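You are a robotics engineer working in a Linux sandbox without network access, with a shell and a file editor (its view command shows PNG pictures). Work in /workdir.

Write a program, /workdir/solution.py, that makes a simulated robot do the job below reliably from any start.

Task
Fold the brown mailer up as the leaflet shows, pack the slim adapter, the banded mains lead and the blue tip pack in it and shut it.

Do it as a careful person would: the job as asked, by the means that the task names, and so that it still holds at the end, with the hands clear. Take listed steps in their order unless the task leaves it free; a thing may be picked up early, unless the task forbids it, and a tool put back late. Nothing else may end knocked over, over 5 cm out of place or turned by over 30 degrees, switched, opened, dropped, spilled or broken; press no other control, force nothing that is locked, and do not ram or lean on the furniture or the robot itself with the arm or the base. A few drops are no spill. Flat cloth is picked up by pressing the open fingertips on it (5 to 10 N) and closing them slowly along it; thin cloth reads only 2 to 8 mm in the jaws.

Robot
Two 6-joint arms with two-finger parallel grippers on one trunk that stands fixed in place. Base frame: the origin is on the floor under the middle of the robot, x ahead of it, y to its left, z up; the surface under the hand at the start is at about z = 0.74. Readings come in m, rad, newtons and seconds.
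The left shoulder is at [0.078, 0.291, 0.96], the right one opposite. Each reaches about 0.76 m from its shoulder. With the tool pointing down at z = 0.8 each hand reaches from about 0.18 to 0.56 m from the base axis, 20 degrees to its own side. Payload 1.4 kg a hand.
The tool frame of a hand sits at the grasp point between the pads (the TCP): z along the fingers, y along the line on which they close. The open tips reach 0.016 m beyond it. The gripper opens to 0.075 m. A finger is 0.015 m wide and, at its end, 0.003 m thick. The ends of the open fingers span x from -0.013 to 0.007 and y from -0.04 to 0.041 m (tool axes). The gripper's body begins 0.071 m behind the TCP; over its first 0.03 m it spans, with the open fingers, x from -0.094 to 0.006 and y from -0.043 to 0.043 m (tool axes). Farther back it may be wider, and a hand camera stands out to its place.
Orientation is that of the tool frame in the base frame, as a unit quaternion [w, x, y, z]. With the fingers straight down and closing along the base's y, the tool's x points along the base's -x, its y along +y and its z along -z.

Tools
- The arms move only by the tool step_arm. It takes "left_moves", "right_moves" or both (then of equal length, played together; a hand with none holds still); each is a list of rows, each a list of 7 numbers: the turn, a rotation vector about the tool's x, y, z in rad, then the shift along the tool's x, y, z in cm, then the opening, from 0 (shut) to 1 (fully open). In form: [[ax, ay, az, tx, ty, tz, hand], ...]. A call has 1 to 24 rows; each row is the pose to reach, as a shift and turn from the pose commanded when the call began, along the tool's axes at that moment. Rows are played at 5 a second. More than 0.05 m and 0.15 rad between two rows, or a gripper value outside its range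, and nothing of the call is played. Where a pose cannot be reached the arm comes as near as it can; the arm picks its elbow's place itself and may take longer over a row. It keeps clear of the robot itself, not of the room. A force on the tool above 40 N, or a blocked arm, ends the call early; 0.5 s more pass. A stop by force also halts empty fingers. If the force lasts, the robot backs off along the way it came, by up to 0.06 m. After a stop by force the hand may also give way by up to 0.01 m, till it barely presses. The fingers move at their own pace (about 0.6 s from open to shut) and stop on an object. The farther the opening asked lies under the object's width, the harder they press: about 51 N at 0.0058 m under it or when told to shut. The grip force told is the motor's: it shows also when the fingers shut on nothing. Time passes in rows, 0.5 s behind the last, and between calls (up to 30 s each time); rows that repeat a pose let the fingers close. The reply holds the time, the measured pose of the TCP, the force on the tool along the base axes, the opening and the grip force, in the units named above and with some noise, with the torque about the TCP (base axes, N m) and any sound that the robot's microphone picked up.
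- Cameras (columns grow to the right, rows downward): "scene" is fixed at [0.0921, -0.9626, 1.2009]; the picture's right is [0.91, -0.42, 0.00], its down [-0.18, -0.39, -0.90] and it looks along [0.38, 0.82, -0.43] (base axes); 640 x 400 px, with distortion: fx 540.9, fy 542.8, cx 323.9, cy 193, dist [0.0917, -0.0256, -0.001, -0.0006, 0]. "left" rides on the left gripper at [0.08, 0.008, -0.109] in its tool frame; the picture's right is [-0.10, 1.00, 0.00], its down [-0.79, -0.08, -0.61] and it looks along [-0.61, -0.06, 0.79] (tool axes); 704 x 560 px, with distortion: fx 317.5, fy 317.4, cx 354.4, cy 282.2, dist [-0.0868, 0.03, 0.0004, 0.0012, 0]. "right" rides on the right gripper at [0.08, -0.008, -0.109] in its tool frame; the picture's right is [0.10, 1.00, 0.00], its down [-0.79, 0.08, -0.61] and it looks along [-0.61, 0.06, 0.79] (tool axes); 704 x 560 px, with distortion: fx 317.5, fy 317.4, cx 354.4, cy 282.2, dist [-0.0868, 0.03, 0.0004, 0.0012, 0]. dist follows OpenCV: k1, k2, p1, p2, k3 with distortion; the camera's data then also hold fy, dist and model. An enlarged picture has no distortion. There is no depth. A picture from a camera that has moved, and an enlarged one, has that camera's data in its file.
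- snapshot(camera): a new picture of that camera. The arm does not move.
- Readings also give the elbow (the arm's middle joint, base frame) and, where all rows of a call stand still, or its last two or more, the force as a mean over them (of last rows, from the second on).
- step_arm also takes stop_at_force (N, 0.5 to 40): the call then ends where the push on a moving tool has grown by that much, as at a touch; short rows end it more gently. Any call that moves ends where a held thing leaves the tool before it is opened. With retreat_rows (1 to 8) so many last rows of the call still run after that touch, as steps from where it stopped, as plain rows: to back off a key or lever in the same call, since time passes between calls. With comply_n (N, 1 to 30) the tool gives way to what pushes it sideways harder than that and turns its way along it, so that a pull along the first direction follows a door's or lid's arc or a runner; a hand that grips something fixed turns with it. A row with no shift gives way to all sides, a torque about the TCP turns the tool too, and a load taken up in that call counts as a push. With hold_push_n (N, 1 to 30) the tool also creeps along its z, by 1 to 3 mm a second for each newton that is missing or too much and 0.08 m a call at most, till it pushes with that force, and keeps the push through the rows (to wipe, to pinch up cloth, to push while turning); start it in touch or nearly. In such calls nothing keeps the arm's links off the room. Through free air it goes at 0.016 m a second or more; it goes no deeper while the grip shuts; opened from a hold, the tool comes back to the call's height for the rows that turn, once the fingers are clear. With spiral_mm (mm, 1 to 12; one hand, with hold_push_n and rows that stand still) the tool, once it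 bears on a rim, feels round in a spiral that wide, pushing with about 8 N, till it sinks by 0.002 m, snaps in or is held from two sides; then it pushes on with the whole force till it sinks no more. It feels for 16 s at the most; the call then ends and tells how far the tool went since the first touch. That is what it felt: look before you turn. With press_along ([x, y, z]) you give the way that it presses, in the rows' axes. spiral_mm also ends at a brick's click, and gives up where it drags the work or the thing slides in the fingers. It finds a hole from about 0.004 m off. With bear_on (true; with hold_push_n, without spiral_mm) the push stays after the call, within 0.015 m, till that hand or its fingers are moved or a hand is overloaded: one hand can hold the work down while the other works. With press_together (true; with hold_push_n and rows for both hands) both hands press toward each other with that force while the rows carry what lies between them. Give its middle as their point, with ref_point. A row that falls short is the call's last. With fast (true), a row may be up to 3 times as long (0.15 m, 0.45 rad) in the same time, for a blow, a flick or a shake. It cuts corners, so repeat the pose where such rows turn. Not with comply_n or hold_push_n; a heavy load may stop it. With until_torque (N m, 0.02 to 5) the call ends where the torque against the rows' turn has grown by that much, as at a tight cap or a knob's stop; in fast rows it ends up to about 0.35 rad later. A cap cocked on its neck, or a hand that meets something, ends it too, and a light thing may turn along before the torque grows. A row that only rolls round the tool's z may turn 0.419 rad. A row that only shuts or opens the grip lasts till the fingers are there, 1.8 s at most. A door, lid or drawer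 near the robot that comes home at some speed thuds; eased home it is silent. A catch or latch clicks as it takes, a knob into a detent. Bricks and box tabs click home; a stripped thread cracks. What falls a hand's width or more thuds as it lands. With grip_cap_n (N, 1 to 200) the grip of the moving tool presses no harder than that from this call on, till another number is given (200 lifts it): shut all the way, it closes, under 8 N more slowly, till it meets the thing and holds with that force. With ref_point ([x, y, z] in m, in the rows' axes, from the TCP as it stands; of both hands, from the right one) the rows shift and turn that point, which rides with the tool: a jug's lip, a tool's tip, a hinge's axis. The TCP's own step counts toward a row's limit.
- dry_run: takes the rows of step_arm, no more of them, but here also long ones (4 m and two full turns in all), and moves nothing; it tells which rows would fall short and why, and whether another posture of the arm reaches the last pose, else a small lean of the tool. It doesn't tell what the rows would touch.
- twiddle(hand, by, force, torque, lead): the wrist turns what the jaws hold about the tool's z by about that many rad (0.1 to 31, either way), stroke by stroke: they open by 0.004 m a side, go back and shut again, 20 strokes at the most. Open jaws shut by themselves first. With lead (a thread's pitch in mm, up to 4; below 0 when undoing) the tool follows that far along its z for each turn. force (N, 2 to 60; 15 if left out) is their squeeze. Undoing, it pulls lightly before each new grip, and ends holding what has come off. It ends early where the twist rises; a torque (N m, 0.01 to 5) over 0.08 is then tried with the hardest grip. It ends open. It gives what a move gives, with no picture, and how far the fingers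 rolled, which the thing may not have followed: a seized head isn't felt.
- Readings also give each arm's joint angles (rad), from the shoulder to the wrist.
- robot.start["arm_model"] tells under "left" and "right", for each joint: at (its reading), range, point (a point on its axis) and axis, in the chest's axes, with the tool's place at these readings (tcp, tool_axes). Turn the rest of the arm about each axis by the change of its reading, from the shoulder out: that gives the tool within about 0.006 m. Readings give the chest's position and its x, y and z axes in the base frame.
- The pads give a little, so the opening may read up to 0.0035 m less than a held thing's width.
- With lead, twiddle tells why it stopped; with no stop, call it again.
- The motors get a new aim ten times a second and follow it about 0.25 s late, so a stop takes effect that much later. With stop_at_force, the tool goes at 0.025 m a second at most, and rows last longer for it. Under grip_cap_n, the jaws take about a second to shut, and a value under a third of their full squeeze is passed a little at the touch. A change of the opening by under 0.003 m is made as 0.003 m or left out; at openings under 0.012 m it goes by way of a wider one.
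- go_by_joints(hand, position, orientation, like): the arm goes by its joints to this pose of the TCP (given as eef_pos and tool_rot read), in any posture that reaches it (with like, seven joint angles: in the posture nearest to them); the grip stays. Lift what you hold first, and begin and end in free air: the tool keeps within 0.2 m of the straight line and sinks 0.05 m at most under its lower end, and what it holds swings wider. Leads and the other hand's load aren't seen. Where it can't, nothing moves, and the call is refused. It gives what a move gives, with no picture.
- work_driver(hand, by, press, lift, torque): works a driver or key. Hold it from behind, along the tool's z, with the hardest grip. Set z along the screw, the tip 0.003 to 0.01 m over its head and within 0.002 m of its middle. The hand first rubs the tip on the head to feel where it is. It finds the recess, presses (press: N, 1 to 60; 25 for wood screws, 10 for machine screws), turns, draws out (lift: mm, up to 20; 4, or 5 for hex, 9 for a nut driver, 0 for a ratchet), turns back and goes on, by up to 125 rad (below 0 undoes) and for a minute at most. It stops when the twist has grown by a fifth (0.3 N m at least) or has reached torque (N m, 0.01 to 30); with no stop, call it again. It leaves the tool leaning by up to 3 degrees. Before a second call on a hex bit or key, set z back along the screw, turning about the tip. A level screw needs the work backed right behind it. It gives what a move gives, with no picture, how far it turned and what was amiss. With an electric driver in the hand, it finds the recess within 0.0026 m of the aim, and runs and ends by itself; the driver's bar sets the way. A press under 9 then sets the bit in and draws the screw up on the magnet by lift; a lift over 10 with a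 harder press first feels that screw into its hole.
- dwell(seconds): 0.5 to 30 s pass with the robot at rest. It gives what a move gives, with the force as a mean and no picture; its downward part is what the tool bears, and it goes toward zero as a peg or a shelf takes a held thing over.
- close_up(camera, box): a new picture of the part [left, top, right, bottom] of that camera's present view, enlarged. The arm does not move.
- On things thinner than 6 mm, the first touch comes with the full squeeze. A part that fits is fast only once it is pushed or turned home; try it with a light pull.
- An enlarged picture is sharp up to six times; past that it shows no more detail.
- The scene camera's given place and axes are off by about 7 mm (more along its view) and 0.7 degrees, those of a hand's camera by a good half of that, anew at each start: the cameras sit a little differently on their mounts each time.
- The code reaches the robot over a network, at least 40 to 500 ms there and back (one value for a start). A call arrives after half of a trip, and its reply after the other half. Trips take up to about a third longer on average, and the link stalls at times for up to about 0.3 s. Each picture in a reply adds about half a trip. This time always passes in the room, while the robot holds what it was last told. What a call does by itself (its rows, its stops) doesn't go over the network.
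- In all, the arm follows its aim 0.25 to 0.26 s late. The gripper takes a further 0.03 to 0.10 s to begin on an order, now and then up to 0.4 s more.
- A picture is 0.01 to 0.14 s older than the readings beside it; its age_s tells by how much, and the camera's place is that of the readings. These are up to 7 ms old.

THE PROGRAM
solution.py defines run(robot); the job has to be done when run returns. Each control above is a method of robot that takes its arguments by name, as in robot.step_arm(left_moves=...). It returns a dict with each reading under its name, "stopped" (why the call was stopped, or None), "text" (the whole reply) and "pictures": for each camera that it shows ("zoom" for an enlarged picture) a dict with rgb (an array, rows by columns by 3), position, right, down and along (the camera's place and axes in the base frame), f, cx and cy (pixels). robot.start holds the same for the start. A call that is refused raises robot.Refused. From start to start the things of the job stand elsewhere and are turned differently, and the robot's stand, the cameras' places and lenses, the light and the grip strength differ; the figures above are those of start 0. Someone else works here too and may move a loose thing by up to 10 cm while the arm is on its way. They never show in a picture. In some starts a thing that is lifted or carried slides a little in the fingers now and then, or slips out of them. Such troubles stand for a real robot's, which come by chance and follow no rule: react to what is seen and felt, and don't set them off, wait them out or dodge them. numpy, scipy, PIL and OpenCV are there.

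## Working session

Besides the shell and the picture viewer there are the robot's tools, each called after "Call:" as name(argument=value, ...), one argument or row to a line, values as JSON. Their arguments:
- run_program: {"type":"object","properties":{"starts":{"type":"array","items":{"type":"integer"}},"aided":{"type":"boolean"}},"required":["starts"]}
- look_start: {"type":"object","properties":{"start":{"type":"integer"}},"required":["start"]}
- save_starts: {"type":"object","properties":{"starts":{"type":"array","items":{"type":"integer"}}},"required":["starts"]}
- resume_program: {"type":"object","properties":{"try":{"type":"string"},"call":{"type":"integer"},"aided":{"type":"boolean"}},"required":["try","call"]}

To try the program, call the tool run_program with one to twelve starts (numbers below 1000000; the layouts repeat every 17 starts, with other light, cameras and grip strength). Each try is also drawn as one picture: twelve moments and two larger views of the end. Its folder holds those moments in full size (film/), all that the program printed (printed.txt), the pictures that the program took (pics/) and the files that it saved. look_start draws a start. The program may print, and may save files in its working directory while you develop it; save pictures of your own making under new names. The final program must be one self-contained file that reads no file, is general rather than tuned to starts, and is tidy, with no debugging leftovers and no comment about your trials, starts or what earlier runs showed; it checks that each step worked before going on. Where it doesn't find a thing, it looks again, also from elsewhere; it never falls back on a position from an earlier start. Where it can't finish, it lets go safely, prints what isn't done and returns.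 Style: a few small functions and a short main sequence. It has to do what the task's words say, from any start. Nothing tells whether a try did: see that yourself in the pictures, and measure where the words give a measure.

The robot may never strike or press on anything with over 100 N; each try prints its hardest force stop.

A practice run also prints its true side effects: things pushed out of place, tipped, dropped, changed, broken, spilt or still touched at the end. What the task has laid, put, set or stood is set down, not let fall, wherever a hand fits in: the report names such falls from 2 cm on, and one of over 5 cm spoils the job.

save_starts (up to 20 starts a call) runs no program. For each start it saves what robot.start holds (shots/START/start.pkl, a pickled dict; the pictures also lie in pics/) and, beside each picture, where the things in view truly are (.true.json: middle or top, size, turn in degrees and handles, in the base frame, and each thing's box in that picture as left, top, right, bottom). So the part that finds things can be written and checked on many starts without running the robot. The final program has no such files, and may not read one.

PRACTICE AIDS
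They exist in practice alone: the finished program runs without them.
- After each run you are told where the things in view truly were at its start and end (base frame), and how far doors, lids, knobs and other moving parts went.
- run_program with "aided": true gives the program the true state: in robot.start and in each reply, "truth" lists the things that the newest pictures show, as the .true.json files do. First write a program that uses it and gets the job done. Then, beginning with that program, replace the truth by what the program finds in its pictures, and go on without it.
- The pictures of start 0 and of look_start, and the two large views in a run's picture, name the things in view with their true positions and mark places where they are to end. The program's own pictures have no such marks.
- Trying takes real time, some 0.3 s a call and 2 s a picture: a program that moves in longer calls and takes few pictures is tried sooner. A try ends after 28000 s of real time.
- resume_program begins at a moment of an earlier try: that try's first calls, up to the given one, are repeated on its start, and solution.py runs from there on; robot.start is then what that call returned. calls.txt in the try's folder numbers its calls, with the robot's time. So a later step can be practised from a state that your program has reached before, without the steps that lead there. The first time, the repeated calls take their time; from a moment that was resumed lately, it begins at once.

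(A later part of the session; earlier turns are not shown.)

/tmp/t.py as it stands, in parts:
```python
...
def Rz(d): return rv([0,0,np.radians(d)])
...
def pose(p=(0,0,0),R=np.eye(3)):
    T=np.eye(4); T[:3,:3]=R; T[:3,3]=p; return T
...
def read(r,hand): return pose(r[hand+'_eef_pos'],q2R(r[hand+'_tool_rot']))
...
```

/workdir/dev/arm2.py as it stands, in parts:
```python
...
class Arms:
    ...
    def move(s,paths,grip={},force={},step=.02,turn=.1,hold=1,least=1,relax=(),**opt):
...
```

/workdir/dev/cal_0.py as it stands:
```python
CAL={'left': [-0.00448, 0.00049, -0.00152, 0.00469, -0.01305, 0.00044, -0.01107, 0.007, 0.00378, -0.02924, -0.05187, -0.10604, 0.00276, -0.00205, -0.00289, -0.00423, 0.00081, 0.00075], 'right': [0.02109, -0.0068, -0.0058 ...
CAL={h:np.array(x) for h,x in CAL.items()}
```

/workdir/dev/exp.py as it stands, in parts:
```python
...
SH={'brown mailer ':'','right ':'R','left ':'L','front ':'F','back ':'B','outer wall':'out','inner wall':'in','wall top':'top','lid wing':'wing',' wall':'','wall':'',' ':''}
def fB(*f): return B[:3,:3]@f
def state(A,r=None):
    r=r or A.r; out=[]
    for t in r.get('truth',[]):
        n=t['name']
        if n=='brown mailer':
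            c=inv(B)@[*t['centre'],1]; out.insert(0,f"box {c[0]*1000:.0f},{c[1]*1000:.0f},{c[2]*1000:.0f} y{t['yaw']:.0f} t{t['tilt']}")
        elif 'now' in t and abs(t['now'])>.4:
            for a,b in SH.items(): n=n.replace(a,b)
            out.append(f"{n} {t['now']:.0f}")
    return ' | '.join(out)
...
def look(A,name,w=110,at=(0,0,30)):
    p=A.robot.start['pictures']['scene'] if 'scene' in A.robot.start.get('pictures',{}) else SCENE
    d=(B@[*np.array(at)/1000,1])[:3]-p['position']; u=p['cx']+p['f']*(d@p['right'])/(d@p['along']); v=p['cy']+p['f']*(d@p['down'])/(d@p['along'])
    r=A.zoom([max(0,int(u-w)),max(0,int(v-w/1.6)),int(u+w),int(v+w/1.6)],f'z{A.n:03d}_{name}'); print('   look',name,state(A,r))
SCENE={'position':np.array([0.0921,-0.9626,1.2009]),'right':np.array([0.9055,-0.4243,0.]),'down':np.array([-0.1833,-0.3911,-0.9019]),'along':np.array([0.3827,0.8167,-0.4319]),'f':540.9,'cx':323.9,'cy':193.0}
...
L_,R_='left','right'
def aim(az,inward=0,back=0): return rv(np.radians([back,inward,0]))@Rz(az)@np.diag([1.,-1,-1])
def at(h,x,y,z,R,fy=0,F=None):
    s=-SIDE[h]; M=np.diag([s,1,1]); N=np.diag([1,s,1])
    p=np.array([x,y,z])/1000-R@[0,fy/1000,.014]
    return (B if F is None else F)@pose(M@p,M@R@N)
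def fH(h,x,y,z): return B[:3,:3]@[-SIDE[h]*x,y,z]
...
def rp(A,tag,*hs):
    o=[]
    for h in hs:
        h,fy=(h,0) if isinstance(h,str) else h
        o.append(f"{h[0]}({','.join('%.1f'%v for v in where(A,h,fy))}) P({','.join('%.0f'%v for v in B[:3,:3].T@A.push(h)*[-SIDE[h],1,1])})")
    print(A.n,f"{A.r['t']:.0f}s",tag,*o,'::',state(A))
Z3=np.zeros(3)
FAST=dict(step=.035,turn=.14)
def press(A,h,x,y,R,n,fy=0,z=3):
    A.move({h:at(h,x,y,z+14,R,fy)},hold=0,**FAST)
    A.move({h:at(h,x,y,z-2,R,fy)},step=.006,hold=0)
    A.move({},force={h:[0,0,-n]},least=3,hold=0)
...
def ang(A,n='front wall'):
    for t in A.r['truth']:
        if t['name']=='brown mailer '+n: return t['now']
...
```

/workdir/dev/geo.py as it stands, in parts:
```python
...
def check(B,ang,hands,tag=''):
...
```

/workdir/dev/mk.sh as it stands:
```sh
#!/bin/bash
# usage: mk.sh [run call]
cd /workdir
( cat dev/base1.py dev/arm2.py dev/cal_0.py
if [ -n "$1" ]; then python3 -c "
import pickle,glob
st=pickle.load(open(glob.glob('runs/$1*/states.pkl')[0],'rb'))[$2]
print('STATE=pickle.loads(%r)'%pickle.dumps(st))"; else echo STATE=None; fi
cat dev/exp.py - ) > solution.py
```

```bash
cd /workdir; cat dev/geo.py dev/t2.py dev/t3.py; sed -n '/^def main/,$p' runs/035_start0/solution.py; echo ------; sed -n '/^def main/,$p' runs/041_start0/solution.py; cat runs/041_start0/printed.txt | tail -50
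```

```text
from base1 import *
from scipy.spatial import ConvexHull, cKDTree
def box(x,y,z): return np.array([[a,b,c] for a in x for b in y for c in z],float)
def cyl(a,b,r,n=12):
    a=np.array(a,float);b=np.array(b,float); d=(b-a)/np.linalg.norm(b-a); u=np.cross(d,[.3,.5,.8]); u/=np.linalg.norm(u); v=np.cross(d,u)
    c=[r*(np.cos(t)*u+np.sin(t)*v) for t in np.arange(n)*2*np.pi/n]; return np.vstack([a+c,b+c])
def finger(s,w):
    def sl(z,x0,t): return [[6.5,0,z],[6.5,t,z],[x0,0,z],[x0,min(t,4),z],[max(x0,-20),t,z]]
    L=[sl(15,-6,2),sl(-13,-30,6.5),sl(-37,-50,15),sl(-55,-80,22),sl(-58,-97,22),sl(-72,-97,23)]
    return [np.array(a+b,float)*[1,s,1]+[0,s*w,0] for a,b in zip(L[:-1],L[1:])]
def hand_parts(g):
    w=37.5*g
    return finger(1,w)+finger(-1,w)+[box((-94,6),(-43,43),(-101,-71)),cyl((-44,0,-100),(-44,0,-197),29),box((-90,-70),(-14,14),(-130,-100)),box((78,102),(-13,13),(-132,-108)),cyl((-20,0,-135),(85,0,-120),6,6)]
def tf(T,P): return P@T[:3,:3].T+T[:3,3]
def arm_parts(h,T,g):
    q=ik(h,T)
    P=[tf(T,p/1000) for p in hand_parts(g)]
    if q is None: return P
    F=fk(h,q,True)
    P+=[tf(F[3],cyl((38,0,-74),(97,0,-74),31)/1000),tf(F[3],cyl((0,-34,0),(0,34,0),33)/1000),tf(F[3],box((-28,70),(-28,28),(-42,-30))/1000),cyl(tf(F[2],np.array([.03,0,.06])),F[3][:3,3],.028),cyl(F[1][:3,3],F[2][:3,3],.035)]
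    return P
def cloud(parts,d=.005):
    out=[]
    for P in parts:
        H=ConvexHull(P,qhull_options='QJ')
        for a,b,c in P[H.simplices]:
            n=int(max(np.linalg.norm(b-a),np.linalg.norm(c-a),np.linalg.norm(c-b))/d)+1
            i,j=np.meshgrid(np.arange(n+1),np.arange(n+1)); k=i+j<=n
            out.append(a+i[k,None]/n*(b-a)+j[k,None]/n*(c-a))
    X=np.vstack(out); _,i=np.unique(np.round(X/d*1.5),axis=0,return_index=True); return X[i]
def gjk(P,Q):
    """distance of two convex hulls (Gilbert / Frank-Wolfe with line search)"""
    x=P.mean(0)-Q.mean(0); lo=0
    for _ in range(60):
        s=P[np.argmin(P@x)]-Q[np.argmax(Q@x)]; n=np.linalg.norm(x)
        if n<1e-4: return 0.
        lo=max(lo,s@x/n)
        if n-lo<3e-4: break
        d=s-x; x=x+np.clip(-(x@d)/(d@d),0,1)*d
    return max(lo,n-.002) if lo>0 else max(0,n-.002)
def gap(PA,PB):
    c=[]
    for i,P in enumerate(PA):
        for j,Q in enumerate(PB):
            c.append((np.linalg.norm(np.maximum(0,np.maximum(P.min(0)-Q.max(0),Q.min(0)-P.max(0)))),i,j))
    best=(9,0,0)
    for b,i,j in sorted(c):
        if b>=best[0]: break
        best=min(best,(gjk(PA[i],PB[j]),i,j))
    return best
NAMES=['f+']*5+['f-']*5+['body','motor','box','cam','boom','j5','j4','brk','fore','upper']
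PLATE=[box((-.2,.187),(-.42,.42),(.78,.86))]
PAN={'base':(None,None,[(-103,-64),(103,-64),(103,64),(-103,64)]),
 'F':('base',((0,-64),(-1,0)),[(-100,-64),(100,-64),(100,-132),(-100,-132)]),
 'B':('base',((0,64),(1,0)),[(-100,64),(100,64),(100,132),(-100,132)]),
 'lid':('B',((0,132),(1,0)),[(-92,132),(92,132),(92,256),(-92,256)]),
 'tuck':('lid',((0,256),(1,0)),[(-88,256),(88,256),(88,297),(85,309),(78,316),(67,318.5),(-67,318.5),(-78,316),(-85,309),(-88,297)])}
for n,s in(('R',1),('L',-1)):
    m=lambda P:[(s*x,y) for x,y in P]
    ear=[(100,67.5),(156,67.5),(160,71),(160,114),(135,127.5),(100,130)]
    PAN[n+'F']=('F',((100*s,0),(0,-s)),m([(x,-y) for x,y in ear])); PAN[n+'B']=('B',((100*s,0),(0,-s)),m(ear))
    PAN[n+'out']=('base',((103.2*s,0),(0,-s)),m([(103.2,-65.5),(171.3,-65.5),(171.3,65.5),(103.2,65.5)]))
    PAN[n+'top']=(n+'out',((171.3*s,0),(0,-s)),m([(171.3,-61.5),(178.2,-61.3),(178.2,61.3),(171.3,61.5)]))
    PAN[n+'in']=(n+'top',((178.2*s,0),(0,-s)),m([(178.2,-61.3),(244.3,-58.5),(244.3,58.5),(178.2,61.3)]))
    PAN[n+'wing']=('lid',((91.9*s,0),(0,-s)),m([(92,136),(105,138),(117,145),(130,157),(142,173),(151.5,188),(151.5,229),(92,250)]))
def panel_T(ang):
    T={}
    for n,(par,hg,_) in PAN.items():
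        if par is None: T[n]=np.eye(4); continue
        o=pose([hg[0][0]/1000,hg[0][1]/1000,.0015]); T[n]=T[par]@o@pose(R=rv(np.radians(ang.get(n,0))*np.array([*hg[1],0.])))@inv(o)
    return T
def panels(B,ang):
    T=panel_T(ang); return {n:tf(B@T[n],np.array([[x,y,z] for z in(0,3) for x,y in P[2]])/1000) for n,P in PAN.items()}
def render(items,eye,at,f=1500,size=(640,480)):
    z=np.array(at,float)-eye; z/=np.linalg.norm(z); x=np.cross(z,[0,0,1] if abs(z[2])<.99 else [1,0,0]); x/=np.linalg.norm(x); R=np.stack([x,np.cross(z,x),z],1)
    im=np.full((size[1],size[0],3),225,np.uint8); Z=np.zeros(im.shape[:2])
    for P,col in items:
        H=ConvexHull(P,qhull_options='QJ'); Y=(P-eye)@R; uv=Y[:,:2]/Y[:,2:]*f+np.array(size)/2
        for sidx,eq in zip(H.simplices,H.equations):
            if eq[:3]@eye+eq[3]<=0: continue
            t=uv[sidx]; x0,y0=np.maximum(np.floor(t.min(0)).astype(int),0); x1,y1=np.minimum(np.ceil(t.max(0)).astype(int)+1,size)
            if x1<=x0 or y1<=y0: continue
            M=np.c_[t,np.ones(3)]
            if abs(np.linalg.det(M))<1e-6: continue
            U,V=np.meshgrid(np.arange(x0,x1),np.arange(y0,y1)); w=np.stack([U,V,U*0+1],-1)@inv(M); iz=w@(1/Y[sidx,2]); k=(w.min(-1)>=-1e-6)&(iz>Z[y0:y1,x0:x1])
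            Z[y0:y1,x0:x1][k]=iz[k]; im[y0:y1,x0:x1][k]=np.array(col)*(.55+.45*abs(eq[:3]@[.25,.45,.86]))
    return im
def scene(B,ang,hands):
    it=[(P,(225,175,110) if n!='base' else (190,150,100)) for n,P in panels(B,ang).items()]
    for h,(T,g) in hands.items(): it+=[(P,(90,120,200) if h=='left' else (200,90,90)) for P in arm_parts(h,T,g)]
    return it
def check(B,ang,hands,tag=''):
    A={h:arm_parts(h,T,g) for h,(T,g) in hands.items()}; s=tag+' '; PP=panels(B,ang)
    for h,(T,g) in hands.items():
        q=ik(h,T); s+=f"{h[0]}: m{margin(h,T):.2f}"
        if q is not None and margin(h,T)<.25: s+=f"(j{np.argmin(np.minimum(q-LO,HI-q))+1})"
        d=gap(A[h][:-1],PLATE); s+=f" plate {d[0]*1000:.0f}" if d[0]<.03 else ''
        lo=min((p[:,2].min(),NAMES[i]) for i,p in enumerate(A[h]) if i>9); s+=f" low {lo[1]} {(lo[0]-.74)*1000:.0f}" if lo[0]<.765 else ''
        for n,P in PP.items():
            d=gap(A[h][:16],[P])
            if d[0]<.008: s+=f" {n}:{d[0]*1000:.0f}/{NAMES[d[1]]}{d[1]%5 if d[1]<10 else ''}"
        s+='; '
    if len(A)==2: d=gap(A['left'],A['right']); s+=f"arms {d[0]*1000:.0f} {NAMES[d[1]]}-{NAMES[d[2]]}"
    print(s)
def ori(az,lean=0,toward=0): return Rz(toward)@Ry(-lean)@Rz(az-toward)@np.diag([1.,-1,-1])
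def tipB(B,x,y,z,R,off=(0,0,.014)): return B@pose(np.array([x,y,z])/1000-R@off,R)
def aim(az,inward=0,back=0): return rv(np.radians([back,inward,0]))@Rz(az)@np.diag([1.,-1,-1])
def at(B,h,x,y,z,R,fy=0):
    s=-SIDE[h]; M=np.diag([s,1,1]); N=np.diag([1,s,1])
    p=np.array([x,y,z])/1000-R@[0,fy/1000,.014]
    return B@pose(M@p,M@R@N)
def tilt(B,th):
    o=pose([0,.064,.0015]); return B@o@pose(R=Rx(-th))@inv(o)
def clear(B,ang,h,T,g,other=None,touch=(),cut=.03):
    """smallest clearance in mm (cut off), name"""
    m=margin(h,T)
    if m<.2: return -50+m,'joint'
    A=arm_parts(h,T,g); out=[(cut,'-'),((m-.2)*.1,'joint')]
    out+=[(min(p[:,2].min() for i,p in enumerate(A) if i not in(0,5))-.74,'table'),(gap(A[:-1],PLATE)[0]-.005,'plate')]
    for n,P in panels(B,ang).items():
        if min(out)[0]<-.001: break
        parts=[p for i,p in enumerate(A[:17]) if not(n in touch and i in(0,5))]
        parts=[p for p in parts if np.linalg.norm(np.maximum(0,np.maximum(p.min(0)-P.max(0),P.min(0)-p.max(0))))<min(out)[0]+.001]
        if parts: out.append((gap(parts,[P])[0],n))
    if other is not None and min(out)[0]>0: out.append((gap(A,other)[0]-.015,'arm'))
    c,n=min(out); return round(c*1000,1),n
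def search(B,ang,h,p,g=0,other=None,touch=(),azs=range(-165,70,15),ins=range(-15,76,15),backs=range(-30,61,15),fy=0,top=5,F=None):
    res=[]
    for az in azs:
        for i in ins:
            for b in backs:
                res.append((*clear(B,ang,h,at(B if F is None else F,h,*p,aim(az,i,b),fy),g,other,touch),az,i,b))
    res.sort(reverse=True); print(p,ang,res[:top])
def arcB(th,r,x=72,off=6):
    t=np.radians(th); return x,round(64+r*np.cos(t)+off*np.sin(t)),round(1.5+r*np.sin(t)-off*np.cos(t))
from geo import *
np.set_printoptions(legacy='1.25')
B=pose([.385,.02,.74],Rz(-90))
L=lambda *a,**k:at(B,'left',*a,**k); R=lambda *a,**k:at(B,'right',*a,**k)
hold=(L(50,40,3,aim(-20,25,0)),0)
check(B,{},{'right':(R(55,-136,0,aim(0,10,12),fy=37.5),1),'left':hold},'Ftrick')
for th,y,z,g in [(15,-128,2,1),(45,-108,30,1),(90,-66,42,1),(130,-32,36,.6),(165,-15,14,.2)]:
    check(B,{'F':th},{'right':(R(55,y,z,aim(0,20,12),fy=37.5*g),g),'left':hold},f'F{th}')
print('F ears')
hold=(L(50,40,3,aim(-20,25,0)),0)
o=aim(0,25,0)
for e,x,y,g in [(0,135,-72,1),(45,128,-42,1),(90,103,-25,1),(130,72,-25,1),(170,65,-56,.1)]:
    check(B,{'F':87,'RF':e},{'right':(R(x,y,35,o,fy=-37.5*g),g),'left':hold},f'e{e}')
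    check(B,{'F':87,'RF':90,'LF':e},{'left':(L(x,y,35,o,fy=-37.5*g),g),'right':(R(50,40,3,aim(-20,25,0)),0)},f'   e{e}')
print('B ears')
an={'F':87,'RF':92,'LF':92}
for hd,ho,n in(('right','left','RB'),('left','right','LB')):
  hold=(at(B,ho,60,98,3,aim(-45,25,10)),0)
  check(B,an,{hd:(at(B,hd,164,92,0,aim(-90,12,10),fy=-37.5),1),ho:hold},'trick')
  for e,x,z in [(15,158,2),(60,130,30),(90,103,38),(140,65,30),(175,58,7)]:
    check(B,{**an,n:e,**({'RB':92} if n=='LB' else {})},{hd:(at(B,hd,x,95,z,aim(-90,35,15)),0),ho:hold},f'e{e}')
print('raise')
an.update(RB=92,LB=92)
for th,b in [(0,10),(30,25),(60,40),(84,45),(84,52)]:
    T=panel_T({'B':th,'RB':90})['RB']; p=(T@[.138,.092,.0015,1])[:3]*1000
    check(B,{**an,'B':th},{'left':(L(*p,aim(-90,0,b)),.05),'right':(R(50,-20,3,aim(0,25,0)),0)},f'B{th} {p.round()}')
from geo import *
for B in (pose([.385,.02,.74],Rz(-90)),pose([.385,-.02,.74],Rz(-90))):
  R=lambda *a,**k:at(B,'right',*a,**k)
  def P(x,y,d,R0,a):
    d=np.array([*d,0.]); return R(x+71*d[0],y+71*d[1],3,rv(np.radians(a)*np.cross([0,0,1],d))@R0,fy=37.5*np.sign(R0[:,1]@d))
  for x,i in ((30,0),(30,10),(30,20),(70,10)): print('F',x,i,[round(margin('right',P(x,-132,(0,1),aim(0,i,0),a)),2) for a in (-3,25,30,35,40)])
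  for b in (10,20,30): print('ear',b,[round(margin('right',P(160,90,(-1,0),aim(-90,0,b),a)),2) for a in (-3,25,30,35,40)])
  for b in (0,10,20): print('flap',b,[round(margin('right',P(244,0,(-1,0),aim(-90,0,b),a)),2) for a in (-3,25,35,45,55)])
def main(A):
    h=R_; o=aim(0,0,5)
    trick(A,h,70,-132,(0,1),o,37.5,68,34,L_,skew=.3,step=.012); rp(A,'free',(h,37.5))
    o=aim(0,15,15); P=lambda y,z,g=1:at(h,65,y,z,o,37.5*g)
    A.move({h:[P(-140,30),P(-137,3)]},step=.012); rp(A,'down',(h,37.5))
    A.move({h:P(-122,3)},step=.008); rp(A,'in',(h,37.5))
    pol=lambda t,r:(-64-r*np.cos(np.radians(t))-1.5*np.sin(np.radians(t)),1.5+r*np.sin(np.radians(t))-1.5*np.cos(np.radians(t)))
    for t,r in [(20,52),(45,48),(70,46),(90,46),(120,48)]:
        A.move({h:P(*pol(t,r))},step=.012); rp(A,f'F{t}',(h,37.5))
    A.move({h:P(*pol(140,50),0)},grip={h:0},step=.012); rp(A,'F140',h)
    A.move({h:P(*pol(168,50),0)},force={h:[0,0,-6]},step=.01); rp(A,'F168',h)
    A.move({h:[P(*pol(t,52),0) for t in(150,120,90,70)]},force={h:Z3}); A.move({h:P(-90,90,0)}); rp(A,'off',h); look(A,'F')
    o=aim(0,25,0); P=lambda x,y,z,g=1:at(h,x,y,z,o,-37.5*g)
    A.move({h:[P(135,-82,95),P(135,-80,32)]},grip={h:1},**FAST); rp(A,'ear',(h,-37.5))
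    for x,y in [(135,-58),(127,-40),(103,-27),(72,-27)]:
        A.move({h:P(x,y,32)},step=.012); rp(A,'ear',(h,-37.5))
    look(A,'ear')
    A.move({h:P(66,-45,32,.3)},grip={h:.3},hold=2); rp(A,'ear',h)
    A.move({h:P(66,-61,32,0)},grip={h:0},hold=3); rp(A,'pinch',h); print(A.r['right_gripper_width'])
    A.move({h:P(66,-30,32,1)},grip={h:1},hold=2); A.move({h:P(66,-30,95,1)}); rp(A,'off',h); look(A,'ear')
------
def main(A):
    park=lambda h:at(h,230,-60,130,aim(-45,10,10))
    for h in (R_,L_):
        pinch(A,h,244.3,0,(-1,0),aim(-90,0,10),40,h+' inner wall')
        pinch(A,h,160,90,(-1,0),aim(-90,0,22),34,h+' back ear')
        A.move({h:park(h)},**FAST); sync(A)
    pinch(A,R_,60,-132,(0,1),aim(0,8,0),33,'front wall',W=20,N=8.5,fwd=3); look(A,'pinched'); sync(A)
   B [0.387, -0.002, 0.742] -89.4
   30 right inner wall touch [173.6   1.6   1.8] [248.5   0.6  -1.8] w 0.0746 0.1 -0.0
   31 right inner wall land [173.7  -0.6  -1.6] [248.7  -1.2  -4.4] w 0.0742 0.1 -0.0
   32 right inner wall grip [172.2  -2.8  -1.3] [247.1  -3.1  -3.7] w 0.0702 7.4 0.2
   33 right inner wall up [172.3  -0.9  -2. ] [225.8  -0.7  43.4] w 0.0621 6.9 39.1
35 74s off r(178.7,1.7,67.0) P(-1,-0,1) :: box -0,0,2 y-89 t0 | Rin 13 | Rtop -1
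   37 right back ear touch [85.5 89.6  3.8] [160.4  89.6  -0.4] w 0.0749 0.0 0.2
   38 right back ear land [86.1 85.4 -2. ] [161.1  85.4  -4.6] w 0.0747 0.1 0.2
   39 right back ear grip [85.8 84.8 -1.9] [160.8  84.8  -4.3] w 0.0724 3.4 0.3
   40 right back ear up [86.9 80.2 -8. ] [146.5  81.7  33.1] w 0.0449 0.1 7.6
42 89s off r(95.2,91.1,67.4) P(-1,0,-1) :: box -3,0,2 y-89 t0 | RBear 9 | Rtop -1 | Rin 13
   B [0.387, 0.001, 0.742] -89.2
   45 left inner wall touch [173.1  -1.2   4.5] [248.   -1.5   1. ] w 0.0745 0.0 -0.0
   46 left inner wall land [174.3  -1.5   2.6] [249.3  -2.3   0.3] w 0.074 0.1 -0.0
   47 left inner wall grip [175.6  -2.1   2.5] [250.6  -2.7   1.7] w 0.066 10.3 1.6
   48 left inner wall up [176.6  -4.2   2.4] [226.2  -3.1  45.9] w 0.0617 6.7 43.1
50 107s off l(178.8,-0.7,69.6) P(-1,0,-1) :: box -1,-1,2 y-89 t0 | Lin 16 | Ltop -1 | Rin 13 | Rtop -1 | RBear 9
   52 left back ear touch [89.5 88.   5.4] [164.5  87.5   2.3] w 0.0747 0.0 0.1
   53 left back ear land [90.9 86.   2.6] [165.9  85.7   0.9] w 0.0746 0.0 0.1
   54 left back ear grip [90.  85.1  2. ] [165.   84.7   0.6] w 0.0693 8.7 0.1
   55 left back ear up [91.4 84.9  0.5] [148.2  85.6  40.2] w 0.0562 2.8 35.9
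57 121s off l(94.4,88.6,68.0) P(-1,1,-2) :: box 1,-1,2 y-89 t0 | LBear 12 | Ltop -1 | Lin 16 | Rin 13 | Rtop -1
   B [0.386, 0.0, 0.742] -89.2
   60 front wall touch [ 58.2 -60.4   3.1] [  58.5 -135.3   -0.9] w 0.0747 0.0 0.0
   61 front wall land [ 58.  -63.8  -0.1] [  58.  -138.7   -2.7] w 0.0745 0.1 0.0
   62 front wall grip [ 59.4 -66.1  -1.5] [  59.4 -141.1   -2.6] w 0.0663 11.9 0.3
   63 front wall up [ 61.9 -63.9  -0.8] [  61.2 -119.1   35.9] w 0.064 10.6 35.7
65 139s off r(60.6,-64.1,67.6) P(-0,1,1) :: box -0,-1,2 y-89 t0 | F 11 | Lin 16 | Ltop -1 | Rtop -1 | Rin 13 | RBear 10
   look pinched box -0,-1,2 y-89 t0 | F 11 | Lin 16 | Rtop -1 | Ltop -1 | Rin 13 | RBear 10
   B [0.385, 0.0, 0.742] -89.4
```

View /workdir/start0/pics/000_scene.png

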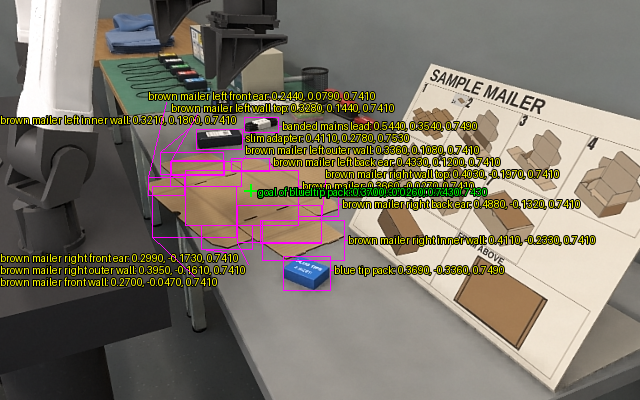

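```bash
cd /workdir; dev/mk.sh 041 65 <<'EOF'
def main(A):
    h=R_; g=L_
    o=aim(0,15,15); P=lambda y,z,gg=1:at(h,65,y,z,o,37.5*gg)
    A.move({h:P(-140,60),g:at(g,60,42,70,aim(-20,25,0))},grip={g:0},grip_cap_n=200,hold=0,**FAST)
    press(A,g,55,42,aim(-20,25,0),14)
    A.move({h:[P(-140,30),P(-137,3)]},step=.012); rp(A,'down',(h,37.5),g)
    A.move({h:P(-122,3)},step=.008); rp(A,'in',(h,37.5))
    pol=lambda t,r:(-64-r*np.cos(np.radians(t))-1.5*np.sin(np.radians(t)),1.5+r*np.sin(np.radians(t))-1.5*np.cos(np.radians(t)))
    for t,r in [(20,52),(45,48),(70,46),(90,46),(120,48)]:
        A.move({h:P(*pol(t,r))},step=.012); rp(A,f'F{t}',(h,37.5))
    A.move({h:P(*pol(140,50),0)},grip={h:0},step=.012); rp(A,'F140',h)
    A.move({h:P(*pol(168,50),0)},force={h:[0,0,-6]},step=.01); rp(A,'F168',h)
    A.move({h:[P(*pol(t,52),0) for t in(150,120,90,70)]},force={h:Z3}); A.move({h:P(-90,90,0)}); rp(A,'off',h); look(A,'F')
    o=aim(0,25,0); P=lambda x,y,z,g=1:at(h,x,y,z,o,-37.5*g)
    A.move({h:[P(135,-82,95),P(135,-80,32)]},grip={h:1},**FAST); rp(A,'ear',(h,-37.5))
    for x,y in [(135,-58),(127,-40),(103,-27),(72,-27)]:
        A.move({h:P(x,y,32)},step=.012); rp(A,'ear',(h,-37.5))
    look(A,'ear')
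    A.move({h:P(66,-45,32,.3)},grip={h:.3},hold=2); rp(A,'ear',h)
    A.move({h:P(66,-61,32,0)},grip={h:0},hold=3); rp(A,'pinch',h); print(A.r['right_gripper_width'])
    A.move({h:P(66,-30,32,1)},grip={h:1},hold=2); A.move({h:P(66,-30,95,1)}); rp(A,'off',h); look(A,'ear')
EOF
```

```text
(no output)
```

Call:
resume_program(
  try="041_start0",
  call=65,
  aided=true,
)

```text
start 0: the program ran to its end; ended at 183 s after 27 calls; force stops 0; side effects: sample box is still touched; picture: runs/042_start0/film.png
truly, at the start (base frame, m): brown mailer middle [0.366, -0.027, 0.741], turned -78.0 degrees; slim adapter middle [0.411, 0.278, 0.753], turned -7.0 degrees; brown mailer inside top [0.37, -0.026, 0.743], turned -78.0 degrees; banded mains lead middle [0.544, 0.354, 0.749], turned -165.0 degrees; blue tip pack middle [0.369, -0.336, 0.749], turned -59.0 degrees; brown mailer right front ear middle [0.299, -0.173, 0.741], turned to -0.0 degrees (shut 90.0, open 0.0); brown mailer right outer wall middle [0.395, -0.161, 0.741], turned to 0.0 degrees (shut 90.0, open 0.0); brown mailer front wall middle [0.27, -0.047, 0.741], turned to 0.0 degrees (shut 90.0, open 0.0); brown mailer left inner wall middle [0.321, 0.18, 0.741], turned to 0.0 degrees (shut 90.0, open 0.0); brown mailer left wall top middle [0.328, 0.144, 0.741], turned to 0.0 degrees (shut 90.0, open 0.0); brown mailer right wall top middle [0.403, -0.197, 0.741], turned to 0.0 degrees (shut 90.0, open 0.0); brown mailer left outer wall middle [0.336, 0.108, 0.741], turned to 0.0 degrees (shut 90.0, open 0.0); brown mailer left front ear middle [0.244, 0.079, 0.741], turned to -0.0 degrees (shut 90.0, open 0.0); brown mailer right inner wall middle [0.411, -0.233,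 0.741], turned to 0.0 degrees (shut 90.0, open 0.0); brown mailer right back ear middle [0.488, -0.132, 0.741], turned to 0.0 degrees (shut 90.0, open 0.0); brown mailer left back ear middle [0.433, 0.12, 0.741], turned to 0.0 degrees (shut 90.0, open 0.0)
truly, at the end (base frame, m): brown mailer middle [0.395, -0.006, 0.741], turned -84.0 degrees; slim adapter middle [0.338, 0.4, 0.753], turned -7.0 degrees; brown mailer inside top [0.399, -0.005, 0.743], turned -84.0 degrees; banded mains lead middle [0.544, 0.354, 0.749], turned -165.0 degrees; blue tip pack middle [0.369, -0.336, 0.749], turned -59.0 degrees; brown mailer left back ear middle [0.478, 0.132, 0.748], turned to 12.5 degrees (shut 90.0, open 0.0); brown mailer back wall middle [0.493, 0.005, 0.741], turned to 0.0 degrees (shut 90.0, open 0.0); brown mailer left outer wall middle [0.381, 0.131, 0.742], turned to 0.1 degrees (shut 90.0, open 0.0); brown mailer front wall middle [0.299, -0.016, 0.749], turned to 13.5 degrees (shut 90.0, open 0.0); brown mailer left wall top middle [0.377, 0.168, 0.742], turned to -0.9 degrees (shut 90.0, open 0.0); brown mailer right front ear middle [0.314, -0.144, 0.749], turned to 0.0 degrees (shut 90.0, open 0.0); brown mailer left front ear middle [0.286, 0.112, 0.749], turned to 0.0 degrees (shut 90.0, open 0.0); brown mailer left inner wall middle [0.373, 0.204, 0.75], turned to 16.3 degrees (shut 90.0, open 0.0); brown mailer right outer wall middle [0.41, -0.142, 0.742], turned to 0.1 degrees (shut 90.0, open 0.0); brown mailer left lid wing middle [0.577, 0.132, 0.742], turned to 0.2 degrees (shut 90.0, open 0.0); brown mailer lid middle [0.589, 0.015, 0.742], turned to -0.0 degrees (shut 90.0, open 0.0)
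truly, parts that move: brown mailer right front ear turns from 90 (shut) to 0 (open) degrees: -0 at the start, -0 to 0.1 on the way, 0 at the end; brown mailer right outer wall turns from 90 (shut) to 0 (open) degrees: 0 at the start, -0.1 to 0.2 on the way, 0.1 at the end; brown mailer front wall turns from 90 (shut) to 0 (open) degrees: 0 at the start, 0 to 35.7 on the way, 13.5 at the end; brown mailer left inner wall turns from 90 (shut) to 0 (open) degrees: 0 at the start, 0 to 43.1 on the way, 16.3 at the end; brown mailer left wall top turns from 90 (shut) to 0 (open) degrees: 0 at the start, -1 to 0.9 on the way, -0.9 at the end; brown mailer right wall top turns from 90 (shut) to 0 (open) degrees: 0 at the start, -1.1 to 3.7 on the way, -0.9 at the end; brown mailer left outer wall turns from 90 (shut) to 0 (open) degrees: 0 at the start, -0.1 to 0.3 on the way, 0.1 at the end; brown mailer left front ear turns from 90 (shut) to 0 (open) degrees: -0 at the start, -0 to 0.1 on the way, 0 at the end
   B [0.385, 0.0, 0.742] -89.4
70 148s down r(65.0,-135.2,2.1) P(-1,1,-3) l(56.7,41.5,3.3) P(-1,0,-17) :: box -0,0,1 y-89 t0 | F 11 | LBear 12 | Ltop -1 | Rtop -1 | Lin 16
71 150s in r(66.4,-126.4,1.1) P(0,1,-1) :: box -0,0,1 y-89 t0 | F 12 | LBear 12 | Ltop -1 | Rtop -1 | Lin 16
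72 151s F20 r(67.3,-122.3,13.1) P(2,-1,6) :: box -0,0,1 y-89 t0 | F 20 | LBear 12 | Ltop -1 | Rtop -1 | Lin 16
73 153s F45 r(74.0,-114.4,25.9) P(1,0,6) :: box 2,4,2 y-87 t0 | F 27 | LBear 12 | Ltop -1 | Rtop -1 | Lin 16
74 154s F70 r(72.2,-92.4,39.0) P(-0,1,1) :: box 6,10,1 y-84 t0 | F 14 | LBear 12 | Ltop -1 | Rtop -1 | Lin 16
75 156s F90 r(64.8,-69.1,46.4) P(0,0,-1) :: box 6,10,1 y-84 t0 | LBear 12 | F 14 | Ltop -1 | Rtop -1 | Lin 16
76 157s F120 r(66.9,-41.8,42.2) P(-0,-0,-0) :: box 6,10,1 y-84 t0 | LBear 12 | F 14 | Ltop -1 | Rtop -1 | RBear 10 | Lin 16
77 159s F140 r(63.8,-26.2,34.1) P(-0,1,-1) :: box 6,10,1 y-84 t0 | LBear 12 | F 14 | Ltop -1 | Rtop -1 | Lin 16
78 161s F168 r(76.1,-33.3,1.9) P(-1,2,-6) :: box 6,10,1 y-84 t0 | F 14 | LBear 12 | Ltop -1 | Rtop -1 | Lin 16 | Rin 13
80 165s off r(63.3,-90.3,88.6) P(2,-2,4) :: box 6,10,1 y-84 t0 | LBear 12 | F 14 | Ltop -1 | Lin 16
   look F box 6,10,1 y-84 t0 | LBear 12 | F 14 | Ltop -1 | Lin 16
82 168s ear r(135.5,-82.8,30.9) P(-0,1,-1) :: box 6,10,1 y-84 t0 | LBear 12 | Ltop -1 | F 14 | Lin 16 | Rtop -1
83 169s ear r(133.5,-57.3,33.4) P(0,-0,1) :: box 6,10,1 y-84 t0 | LBear 12 | Ltop -1 | F 14 | Rtop -1 | Lin 16 | Rin 13
84 171s ear r(126.0,-39.5,31.7) P(1,-1,2) :: box 6,10,1 y-84 t0 | LBear 12 | Ltop -1 | F 14 | Rtop -1 | Rin 13 | Lin 16
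85 173s ear r(102.8,-26.6,31.6) P(0,-0,-0) :: box 6,10,1 y-84 t0 | LBear 12 | F 14 | Ltop -1 | Rtop -1 | Rin 13 | Lin 16
86 174s ear r(70.3,-26.4,31.0) P(0,0,0) :: box 6,10,1 y-84 t0 | F 14 | LBear 12 | Ltop -1 | Rtop -1 | Lin 16
   look ear box 6,10,1 y-84 t0 | F 14 | LBear 12 | Ltop -1 | Rtop -1 | Lin 16
88 177s ear r(65.4,-56.7,31.1) P(1,-0,0) :: box 6,10,1 y-84 t0 | F 14 | LBear 12 | Ltop -1 | Rtop -1 | Lin 16
89 178s pinch r(66.0,-61.2,29.0) P(1,-0,3) :: box 6,10,1 y-84 t0 | F 14 | LBear 12 | Ltop -1 | Rtop -1 | Lin 16
0.0
91 182s off r(66.2,-66.8,94.7) P(1,-1,3) :: box 6,10,1 y-84 t0 | LBear 12 | F 14 | Ltop -1 | Lin 16
   look ear box 6,10,1 y-84 t0 | LBear 12 | F 14 | Ltop -1 | Lin 16
```

```bash
cd /workdir/dev; cat > t4.py <<'EOF'
from geo import *
np.set_printoptions(legacy='1.25')
B=pose([.385,.0,.74],Rz(-90))
L=lambda *a,**k:at(B,'left',*a,**k); R=lambda *a,**k:at(B,'right',*a,**k)
for hp,ho in(((35,16),aim(-90,25,0)),((35,16),aim(-70,22,0)),((45,16),aim(-45,22,0))):
  hold=(L(*hp,3,ho),0); print(hp)
  for th,y,z,g,b in [(12,-127,3,1,22),(45,-106,32,1,22),(90,-66,46,1,15),(130,-32,36,.6,15),(165,-15,14,0,15)]:
    check(B,{'F':th},{'right':(R(55,y,z,aim(0,20,b),fy=37.5*g),g),'left':hold},f'F{th}')
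EOF
python3 t4.py
```

```text
(35, 16)
F12 r: m0.57 F:3/f+0; l: m1.08 base:2/f+0; arms 68 cam-f-
F45 r: m0.65 F:2/f+0; l: m1.08 base:2/f+0; arms 76 cam-f-
F90 r: m0.88 F:2/f+0; l: m1.08 base:2/f+0; arms 58 body-f-
F130 r: m0.94 F:0/f+0; l: m1.08 base:2/f+0; arms 44 body-f-
F165 r: m0.90 F:0/f+0; l: m1.08 base:2/f+0; arms 42 body-body
(35, 16)
F12 r: m0.57 F:3/f+0; l: m1.02 base:2/f+0; arms 89 body-f-
F45 r: m0.65 F:2/f+0; l: m1.02 base:2/f+0; arms 78 body-f-
F90 r: m0.88 F:2/f+0; l: m1.02 base:2/f+0; arms 53 body-f-
F130 r: m0.94 F:0/f+0; l: m1.02 base:2/f+0; arms 39 body-f-
F165 r: m0.90 F:0/f+0; l: m1.02 base:2/f+0; arms 36 body-body
(45, 16)
F12 r: m0.57 F:3/f+0; l: m1.03 base:2/f+0; arms 88 body-f-
F45 r: m0.65 F:2/f+0; l: m1.03 base:2/f+0; arms 81 body-f-
F90 r: m0.88 F:2/f+0; l: m1.03 base:2/f+0; arms 48 body-f-
F130 r: m0.94 F:0/f+0; l: m1.03 base:2/f+0; arms 34 body-f-
F165 r: m0.90 F:0/f+0; l: m1.03 base:2/f+0 F:7/f-0; arms 30 body-body
```

```bash
cd /workdir; python3 - <<'EOF'
s=open('dev/exp.py').read()
s=s.replace('''def state(A,r=None):
    r=r or A.r; out=[]''','''LAST={}
def state(A,r=None,full=False):
    r=r or A.r; out=[]''')
s=s.replace('''        elif 'now' in t and abs(t['now'])>.4:
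            for a,b in SH.items(): n=n.replace(a,b)
            out.append(f"{n} {t['now']:.0f}")''','''        elif 'now' in t and abs(t['now']-(0 if full else LAST.get(n,0)))>1.2:
            LAST[n]=t['now']
            for a,b in SH.items(): n=n.replace(a,b)
            out.append(f"{n} {t['now']:.0f}")''')
s=s.replace("print('   look',name,state(A,r))","print('   look',name,state(A,r,True))")
s+='''
def edge(th,L,s,lam):
    """(distance outward from the hinge, height) of a fingertip that overlaps the panel's free edge by s"""
    t=np.radians(th); l=np.radians(min(lam,90-th))
    return L*np.cos(t)+1.5*np.sin(t)-s*np.sin(l),1.5+L*np.sin(t)-1.5*np.cos(t)-s*np.cos(l)
'''
open('dev/exp.py','w').write(s)
EOF
dev/mk.sh 041 65 <<'EOF'
def main(A):
    h=R_; g=L_
    P=lambda u,z,gg=1,b=22:at(h,55,-64-u,z,aim(0,20,b),37.5*gg)
    A.move({h:P(78,60),g:at(g,45,16,70,aim(-90,25,0))},grip={g:0},grip_cap_n=200,hold=0,**FAST)
    press(A,g,35,16,aim(-90,25,0),18)
    A.move({h:[P(76,30),P(73,3)]},step=.012); rp(A,'down',(h,37.5),g)
    A.move({h:P(61,3)},force={h:fH(h,0,2,0)},step=.008); rp(A,'in',(h,37.5))
    for t,s,b in [(22,13,22),(35,14,22),(50,17,22),(70,20,20),(90,22,15),(120,20,15)]:
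        a=np.radians(t); fr=1.5 if t<60 else 0
        A.move({h:P(*edge(t,68,s,b),b=b)},force={h:fH(h,0,2*np.sin(a)+fr*np.cos(a),2*np.cos(a)-fr*np.sin(a))},step=.012); rp(A,f'F{t} {np.round(edge(t,68,s,b))}',(h,37.5))
    A.move({h:P(*edge(140,68,18,0),0,15)},grip={h:0},step=.012); rp(A,'F140',h)
    A.move({h:P(*edge(168,68,18,0),0,15)},force={h:[0,0,-6]},step=.01); rp(A,'F168',h)
    A.move({h:[P(*edge(t,68,16,0),0,15) for t in(150,120,90,70)]},force={h:Z3}); A.move({h:P(26,90,0,15)}); rp(A,'off',h); look(A,'F')
    if ang(A)<70: return
    o=aim(0,25,0); P=lambda x,y,z,g=1:at(h,x,y,z,o,-37.5*g)
    A.move({h:[P(135,-82,95),P(135,-80,32)]},grip={h:1},**FAST); rp(A,'ear',(h,-37.5))
    for x,y in [(135,-58),(127,-40),(103,-27),(72,-27)]:
        A.move({h:P(x,y,32)},step=.012); rp(A,'ear',(h,-37.5))
    look(A,'ear')
    A.move({h:P(66,-45,32,.3)},grip={h:.3},hold=2); rp(A,'ear',h)
    A.move({h:P(66,-61,32,0)},grip={h:0},hold=3); rp(A,'pinch',h); print(A.r['right_gripper_width'])
    A.move({h:P(66,-30,32,1)},grip={h:1},hold=2); A.move({h:P(66,-30,95,1)}); rp(A,'off',h); look(A,'ear')
EOF
```

```text
(no output)
```

Call:
resume_program(
  try="041_start0",
  call=65,
  aided=true,
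)

```text
start 0: the program ran to its end; ended at 167 s after 17 calls; force stops 0; side effects: sample box is still touched; picture: runs/043_start0/film.png
truly, at the start (base frame, m): brown mailer middle [0.366, -0.027, 0.741], turned -78.0 degrees; slim adapter middle [0.411, 0.278, 0.753], turned -7.0 degrees; brown mailer inside top [0.37, -0.026, 0.743], turned -78.0 degrees; banded mains lead middle [0.544, 0.354, 0.749], turned -165.0 degrees; blue tip pack middle [0.369, -0.336, 0.749], turned -59.0 degrees; brown mailer right front ear middle [0.299, -0.173, 0.741], turned to -0.0 degrees (shut 90.0, open 0.0); brown mailer right outer wall middle [0.395, -0.161, 0.741], turned to 0.0 degrees (shut 90.0, open 0.0); brown mailer front wall middle [0.27, -0.047, 0.741], turned to 0.0 degrees (shut 90.0, open 0.0); brown mailer left inner wall middle [0.321, 0.18, 0.741], turned to 0.0 degrees (shut 90.0, open 0.0); brown mailer left wall top middle [0.328, 0.144, 0.741], turned to 0.0 degrees (shut 90.0, open 0.0); brown mailer right wall top middle [0.403, -0.197, 0.741], turned to 0.0 degrees (shut 90.0, open 0.0); brown mailer left outer wall middle [0.336, 0.108, 0.741], turned to 0.0 degrees (shut 90.0, open 0.0); brown mailer left front ear middle [0.244, 0.079, 0.741], turned to -0.0 degrees (shut 90.0, open 0.0); brown mailer right inner wall middle [0.411, -0.233, 0.741], turned to 0.0 degrees (shut 90.0, open 0.0); brown mailer right back ear middle [0.488, -0.132, 0.741], turned to 0.0 degrees (shut 90.0, open 0.0); brown mailer left back ear middle [0.433, 0.12, 0.741], turned to 0.0 degrees (shut 90.0, open 0.0)
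truly, at the end (base frame, m): brown mailer middle [0.415, -0.003, 0.741], turned -77.0 degrees; slim adapter middle [0.338, 0.4, 0.753], turned -7.0 degrees; brown mailer inside top [0.419, -0.002, 0.743], turned -77.0 degrees; banded mains lead middle [0.544, 0.354, 0.749], turned -165.0 degrees; blue tip pack middle [0.369, -0.336, 0.749], turned -59.0 degrees; brown mailer left outer wall middle [0.385, 0.131, 0.742], turned to 0.7 degrees (shut 90.0, open 0.0); brown mailer back wall middle [0.511, 0.018, 0.742], turned to 0.0 degrees (shut 90.0, open 0.0); brown mailer front wall middle [0.321, -0.025, 0.749], turned to 13.3 degrees (shut 90.0, open 0.0); brown mailer left back ear middle [0.481, 0.143, 0.748], turned to 12.6 degrees (shut 90.0, open 0.0); brown mailer left wall top middle [0.377, 0.167, 0.742], turned to -0.6 degrees (shut 90.0, open 0.0); brown mailer left front ear middle [0.293, 0.101, 0.749], turned to 0.1 degrees (shut 90.0, open 0.0); brown mailer right front ear middle [0.35, -0.15, 0.749], turned to 0.0 degrees (shut 90.0, open 0.0); brown mailer left inner wall middle [0.369, 0.202, 0.752], turned to 16.2 degrees (shut 90.0, open 0.0); brown mailer right outer wall middle [0.445, -0.137, 0.743], turned to 2.5 degrees (shut 90.0, open 0.0); brown mailer lid middle [0.605, 0.039, 0.742], turned to -0.1 degrees (shut 90.0, open 0.0); brown mailer right back ear middle [0.538, -0.107, 0.747], turned to 10.3 degrees (shut 90.0, open 0.0)
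truly, parts that move: brown mailer right front ear turns from 90 (shut) to 0 (open) degrees: -0 at the start, -0 to -0 on the way, 0 at the end; brown mailer right outer wall turns from 90 (shut) to 0 (open) degrees: 0 at the start, 0 to 2.5 on the way, 2.5 at the end; brown mailer front wall turns from 90 (shut) to 0 (open) degrees: 0 at the start, 0 to 38.7 on the way, 13.3 at the end; brown mailer left inner wall turns from 90 (shut) to 0 (open) degrees: 0 at the start, 0 to 16.4 on the way, 16.2 at the end; brown mailer left wall top turns from 90 (shut) to 0 (open) degrees: 0 at the start, -1 to 0 on the way, -0.6 at the end; brown mailer right wall top turns from 90 (shut) to 0 (open) degrees: 0 at the start, -1 to 1.2 on the way, 1.2 at the end; brown mailer left outer wall turns from 90 (shut) to 0 (open) degrees: 0 at the start, 0 to 0.7 on the way, 0.7 at the end; brown mailer left front ear turns from 90 (shut) to 0 (open) degrees: -0 at the start, -0 to 0.1 on the way, 0.1 at the end
   B [0.385, 0.0, 0.742] -89.4
70 148s down r(57.5,-137.8,1.4) P(-2,2,-5) l(36.4,14.6,0.6) P(-1,0,-20) :: box -0,0,1 y-89 t0 | F 11 | LBear 12 | Lin 16 | Rin 13
71 149s in r(59.9,-135.2,1.3) P(-2,7,-6) :: box -0,0,1 y-89 t0
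72 151s F22 [59. 14.] r(53.5,-123.0,13.1) P(1,1,4) :: box -0,0,1 y-89 t0 | F 16
73 152s F35 [51. 26.] r(53.8,-119.1,23.4) P(1,2,3) :: box -0,0,1 y-89 t0 | F 26
74 154s F50 [38. 37.] r(57.1,-113.6,29.7) P(3,1,7) :: box 1,2,1 y-89 t0 | F 31
75 155s F70 [18. 46.] r(64.3,-102.1,36.3) P(-0,5,-1) :: box 3,7,1 y-86 t0 | F 38
76 157s F90 [ 2. 48.] r(68.0,-97.8,36.9) P(-0,6,0) :: box 3,10,1 y-85 t0
77 159s F120 [-23.  44.] r(74.9,-92.0,29.8) P(-0,7,-0) :: box 4,17,1 y-82 t0 | F 33
78 160s F140 r(56.3,-26.9,29.1) P(0,2,-2) :: box 3,30,1 y-77 t0 | F 13 | Rout 2 | Rin 16
79 162s F168 r(65.9,-26.1,3.9) P(-1,1,-6) :: box 3,30,1 y-77 t0 | F 11
81 166s off r(54.5,-89.1,89.7) P(2,-2,5) :: box 3,30,1 y-77 t0 | F 13 | RBear 10
   look F box 3,30,1 y-77 t0 | F 13 | LBear 13 | Lin 16 | Rout 2 | RBear 10
```

```bash
cd /workdir; for d in runs/*; do f=$d/printed.txt; [ -f $f ] || continue; m=$(grep -oE "\| (F|B|lid|Rout|Lout) [0-9]+" $f | sort -k2,2 -k3,3n | awk '{a[$2]=$3} END{for(k in a) printf "%s=%s ",k,a[k]}'); echo $d $m; done
```

```text
runs/002_start0
runs/003_start0
runs/004_start0
runs/005_start0
runs/006_start0
runs/007_start0
runs/008_start0
runs/009_start0
runs/010_start0
runs/011_start0 Lout=2 Rout=4
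runs/012_start0
runs/013_start0
runs/014_start0 Rout=4
runs/015_start0
runs/016_start0 Rout=2
runs/017_start0
runs/018_start0
runs/019_start0
runs/020_start0 Rout=1
runs/021_start0 Rout=37
runs/022_start0 Rout=136
runs/023_start0
runs/024_start0
runs/025_start0
runs/026_start0 lid=2
runs/027_start0 B=5 lid=2
runs/028_start0
runs/029_start0
runs/030_start0
runs/030_start12
runs/030_start7
runs/031_start0 F=1
runs/032_start0 F=0
runs/033_start0
runs/034_start0
runs/035_start0
runs/036_start0
runs/037_start0 F=1 Rout=13
runs/038_start0 F=24
runs/039_start0
runs/040_start0 F=8
runs/041_start0 F=11
runs/042_start0 F=27
runs/043_start0 F=38 Rout=2
```

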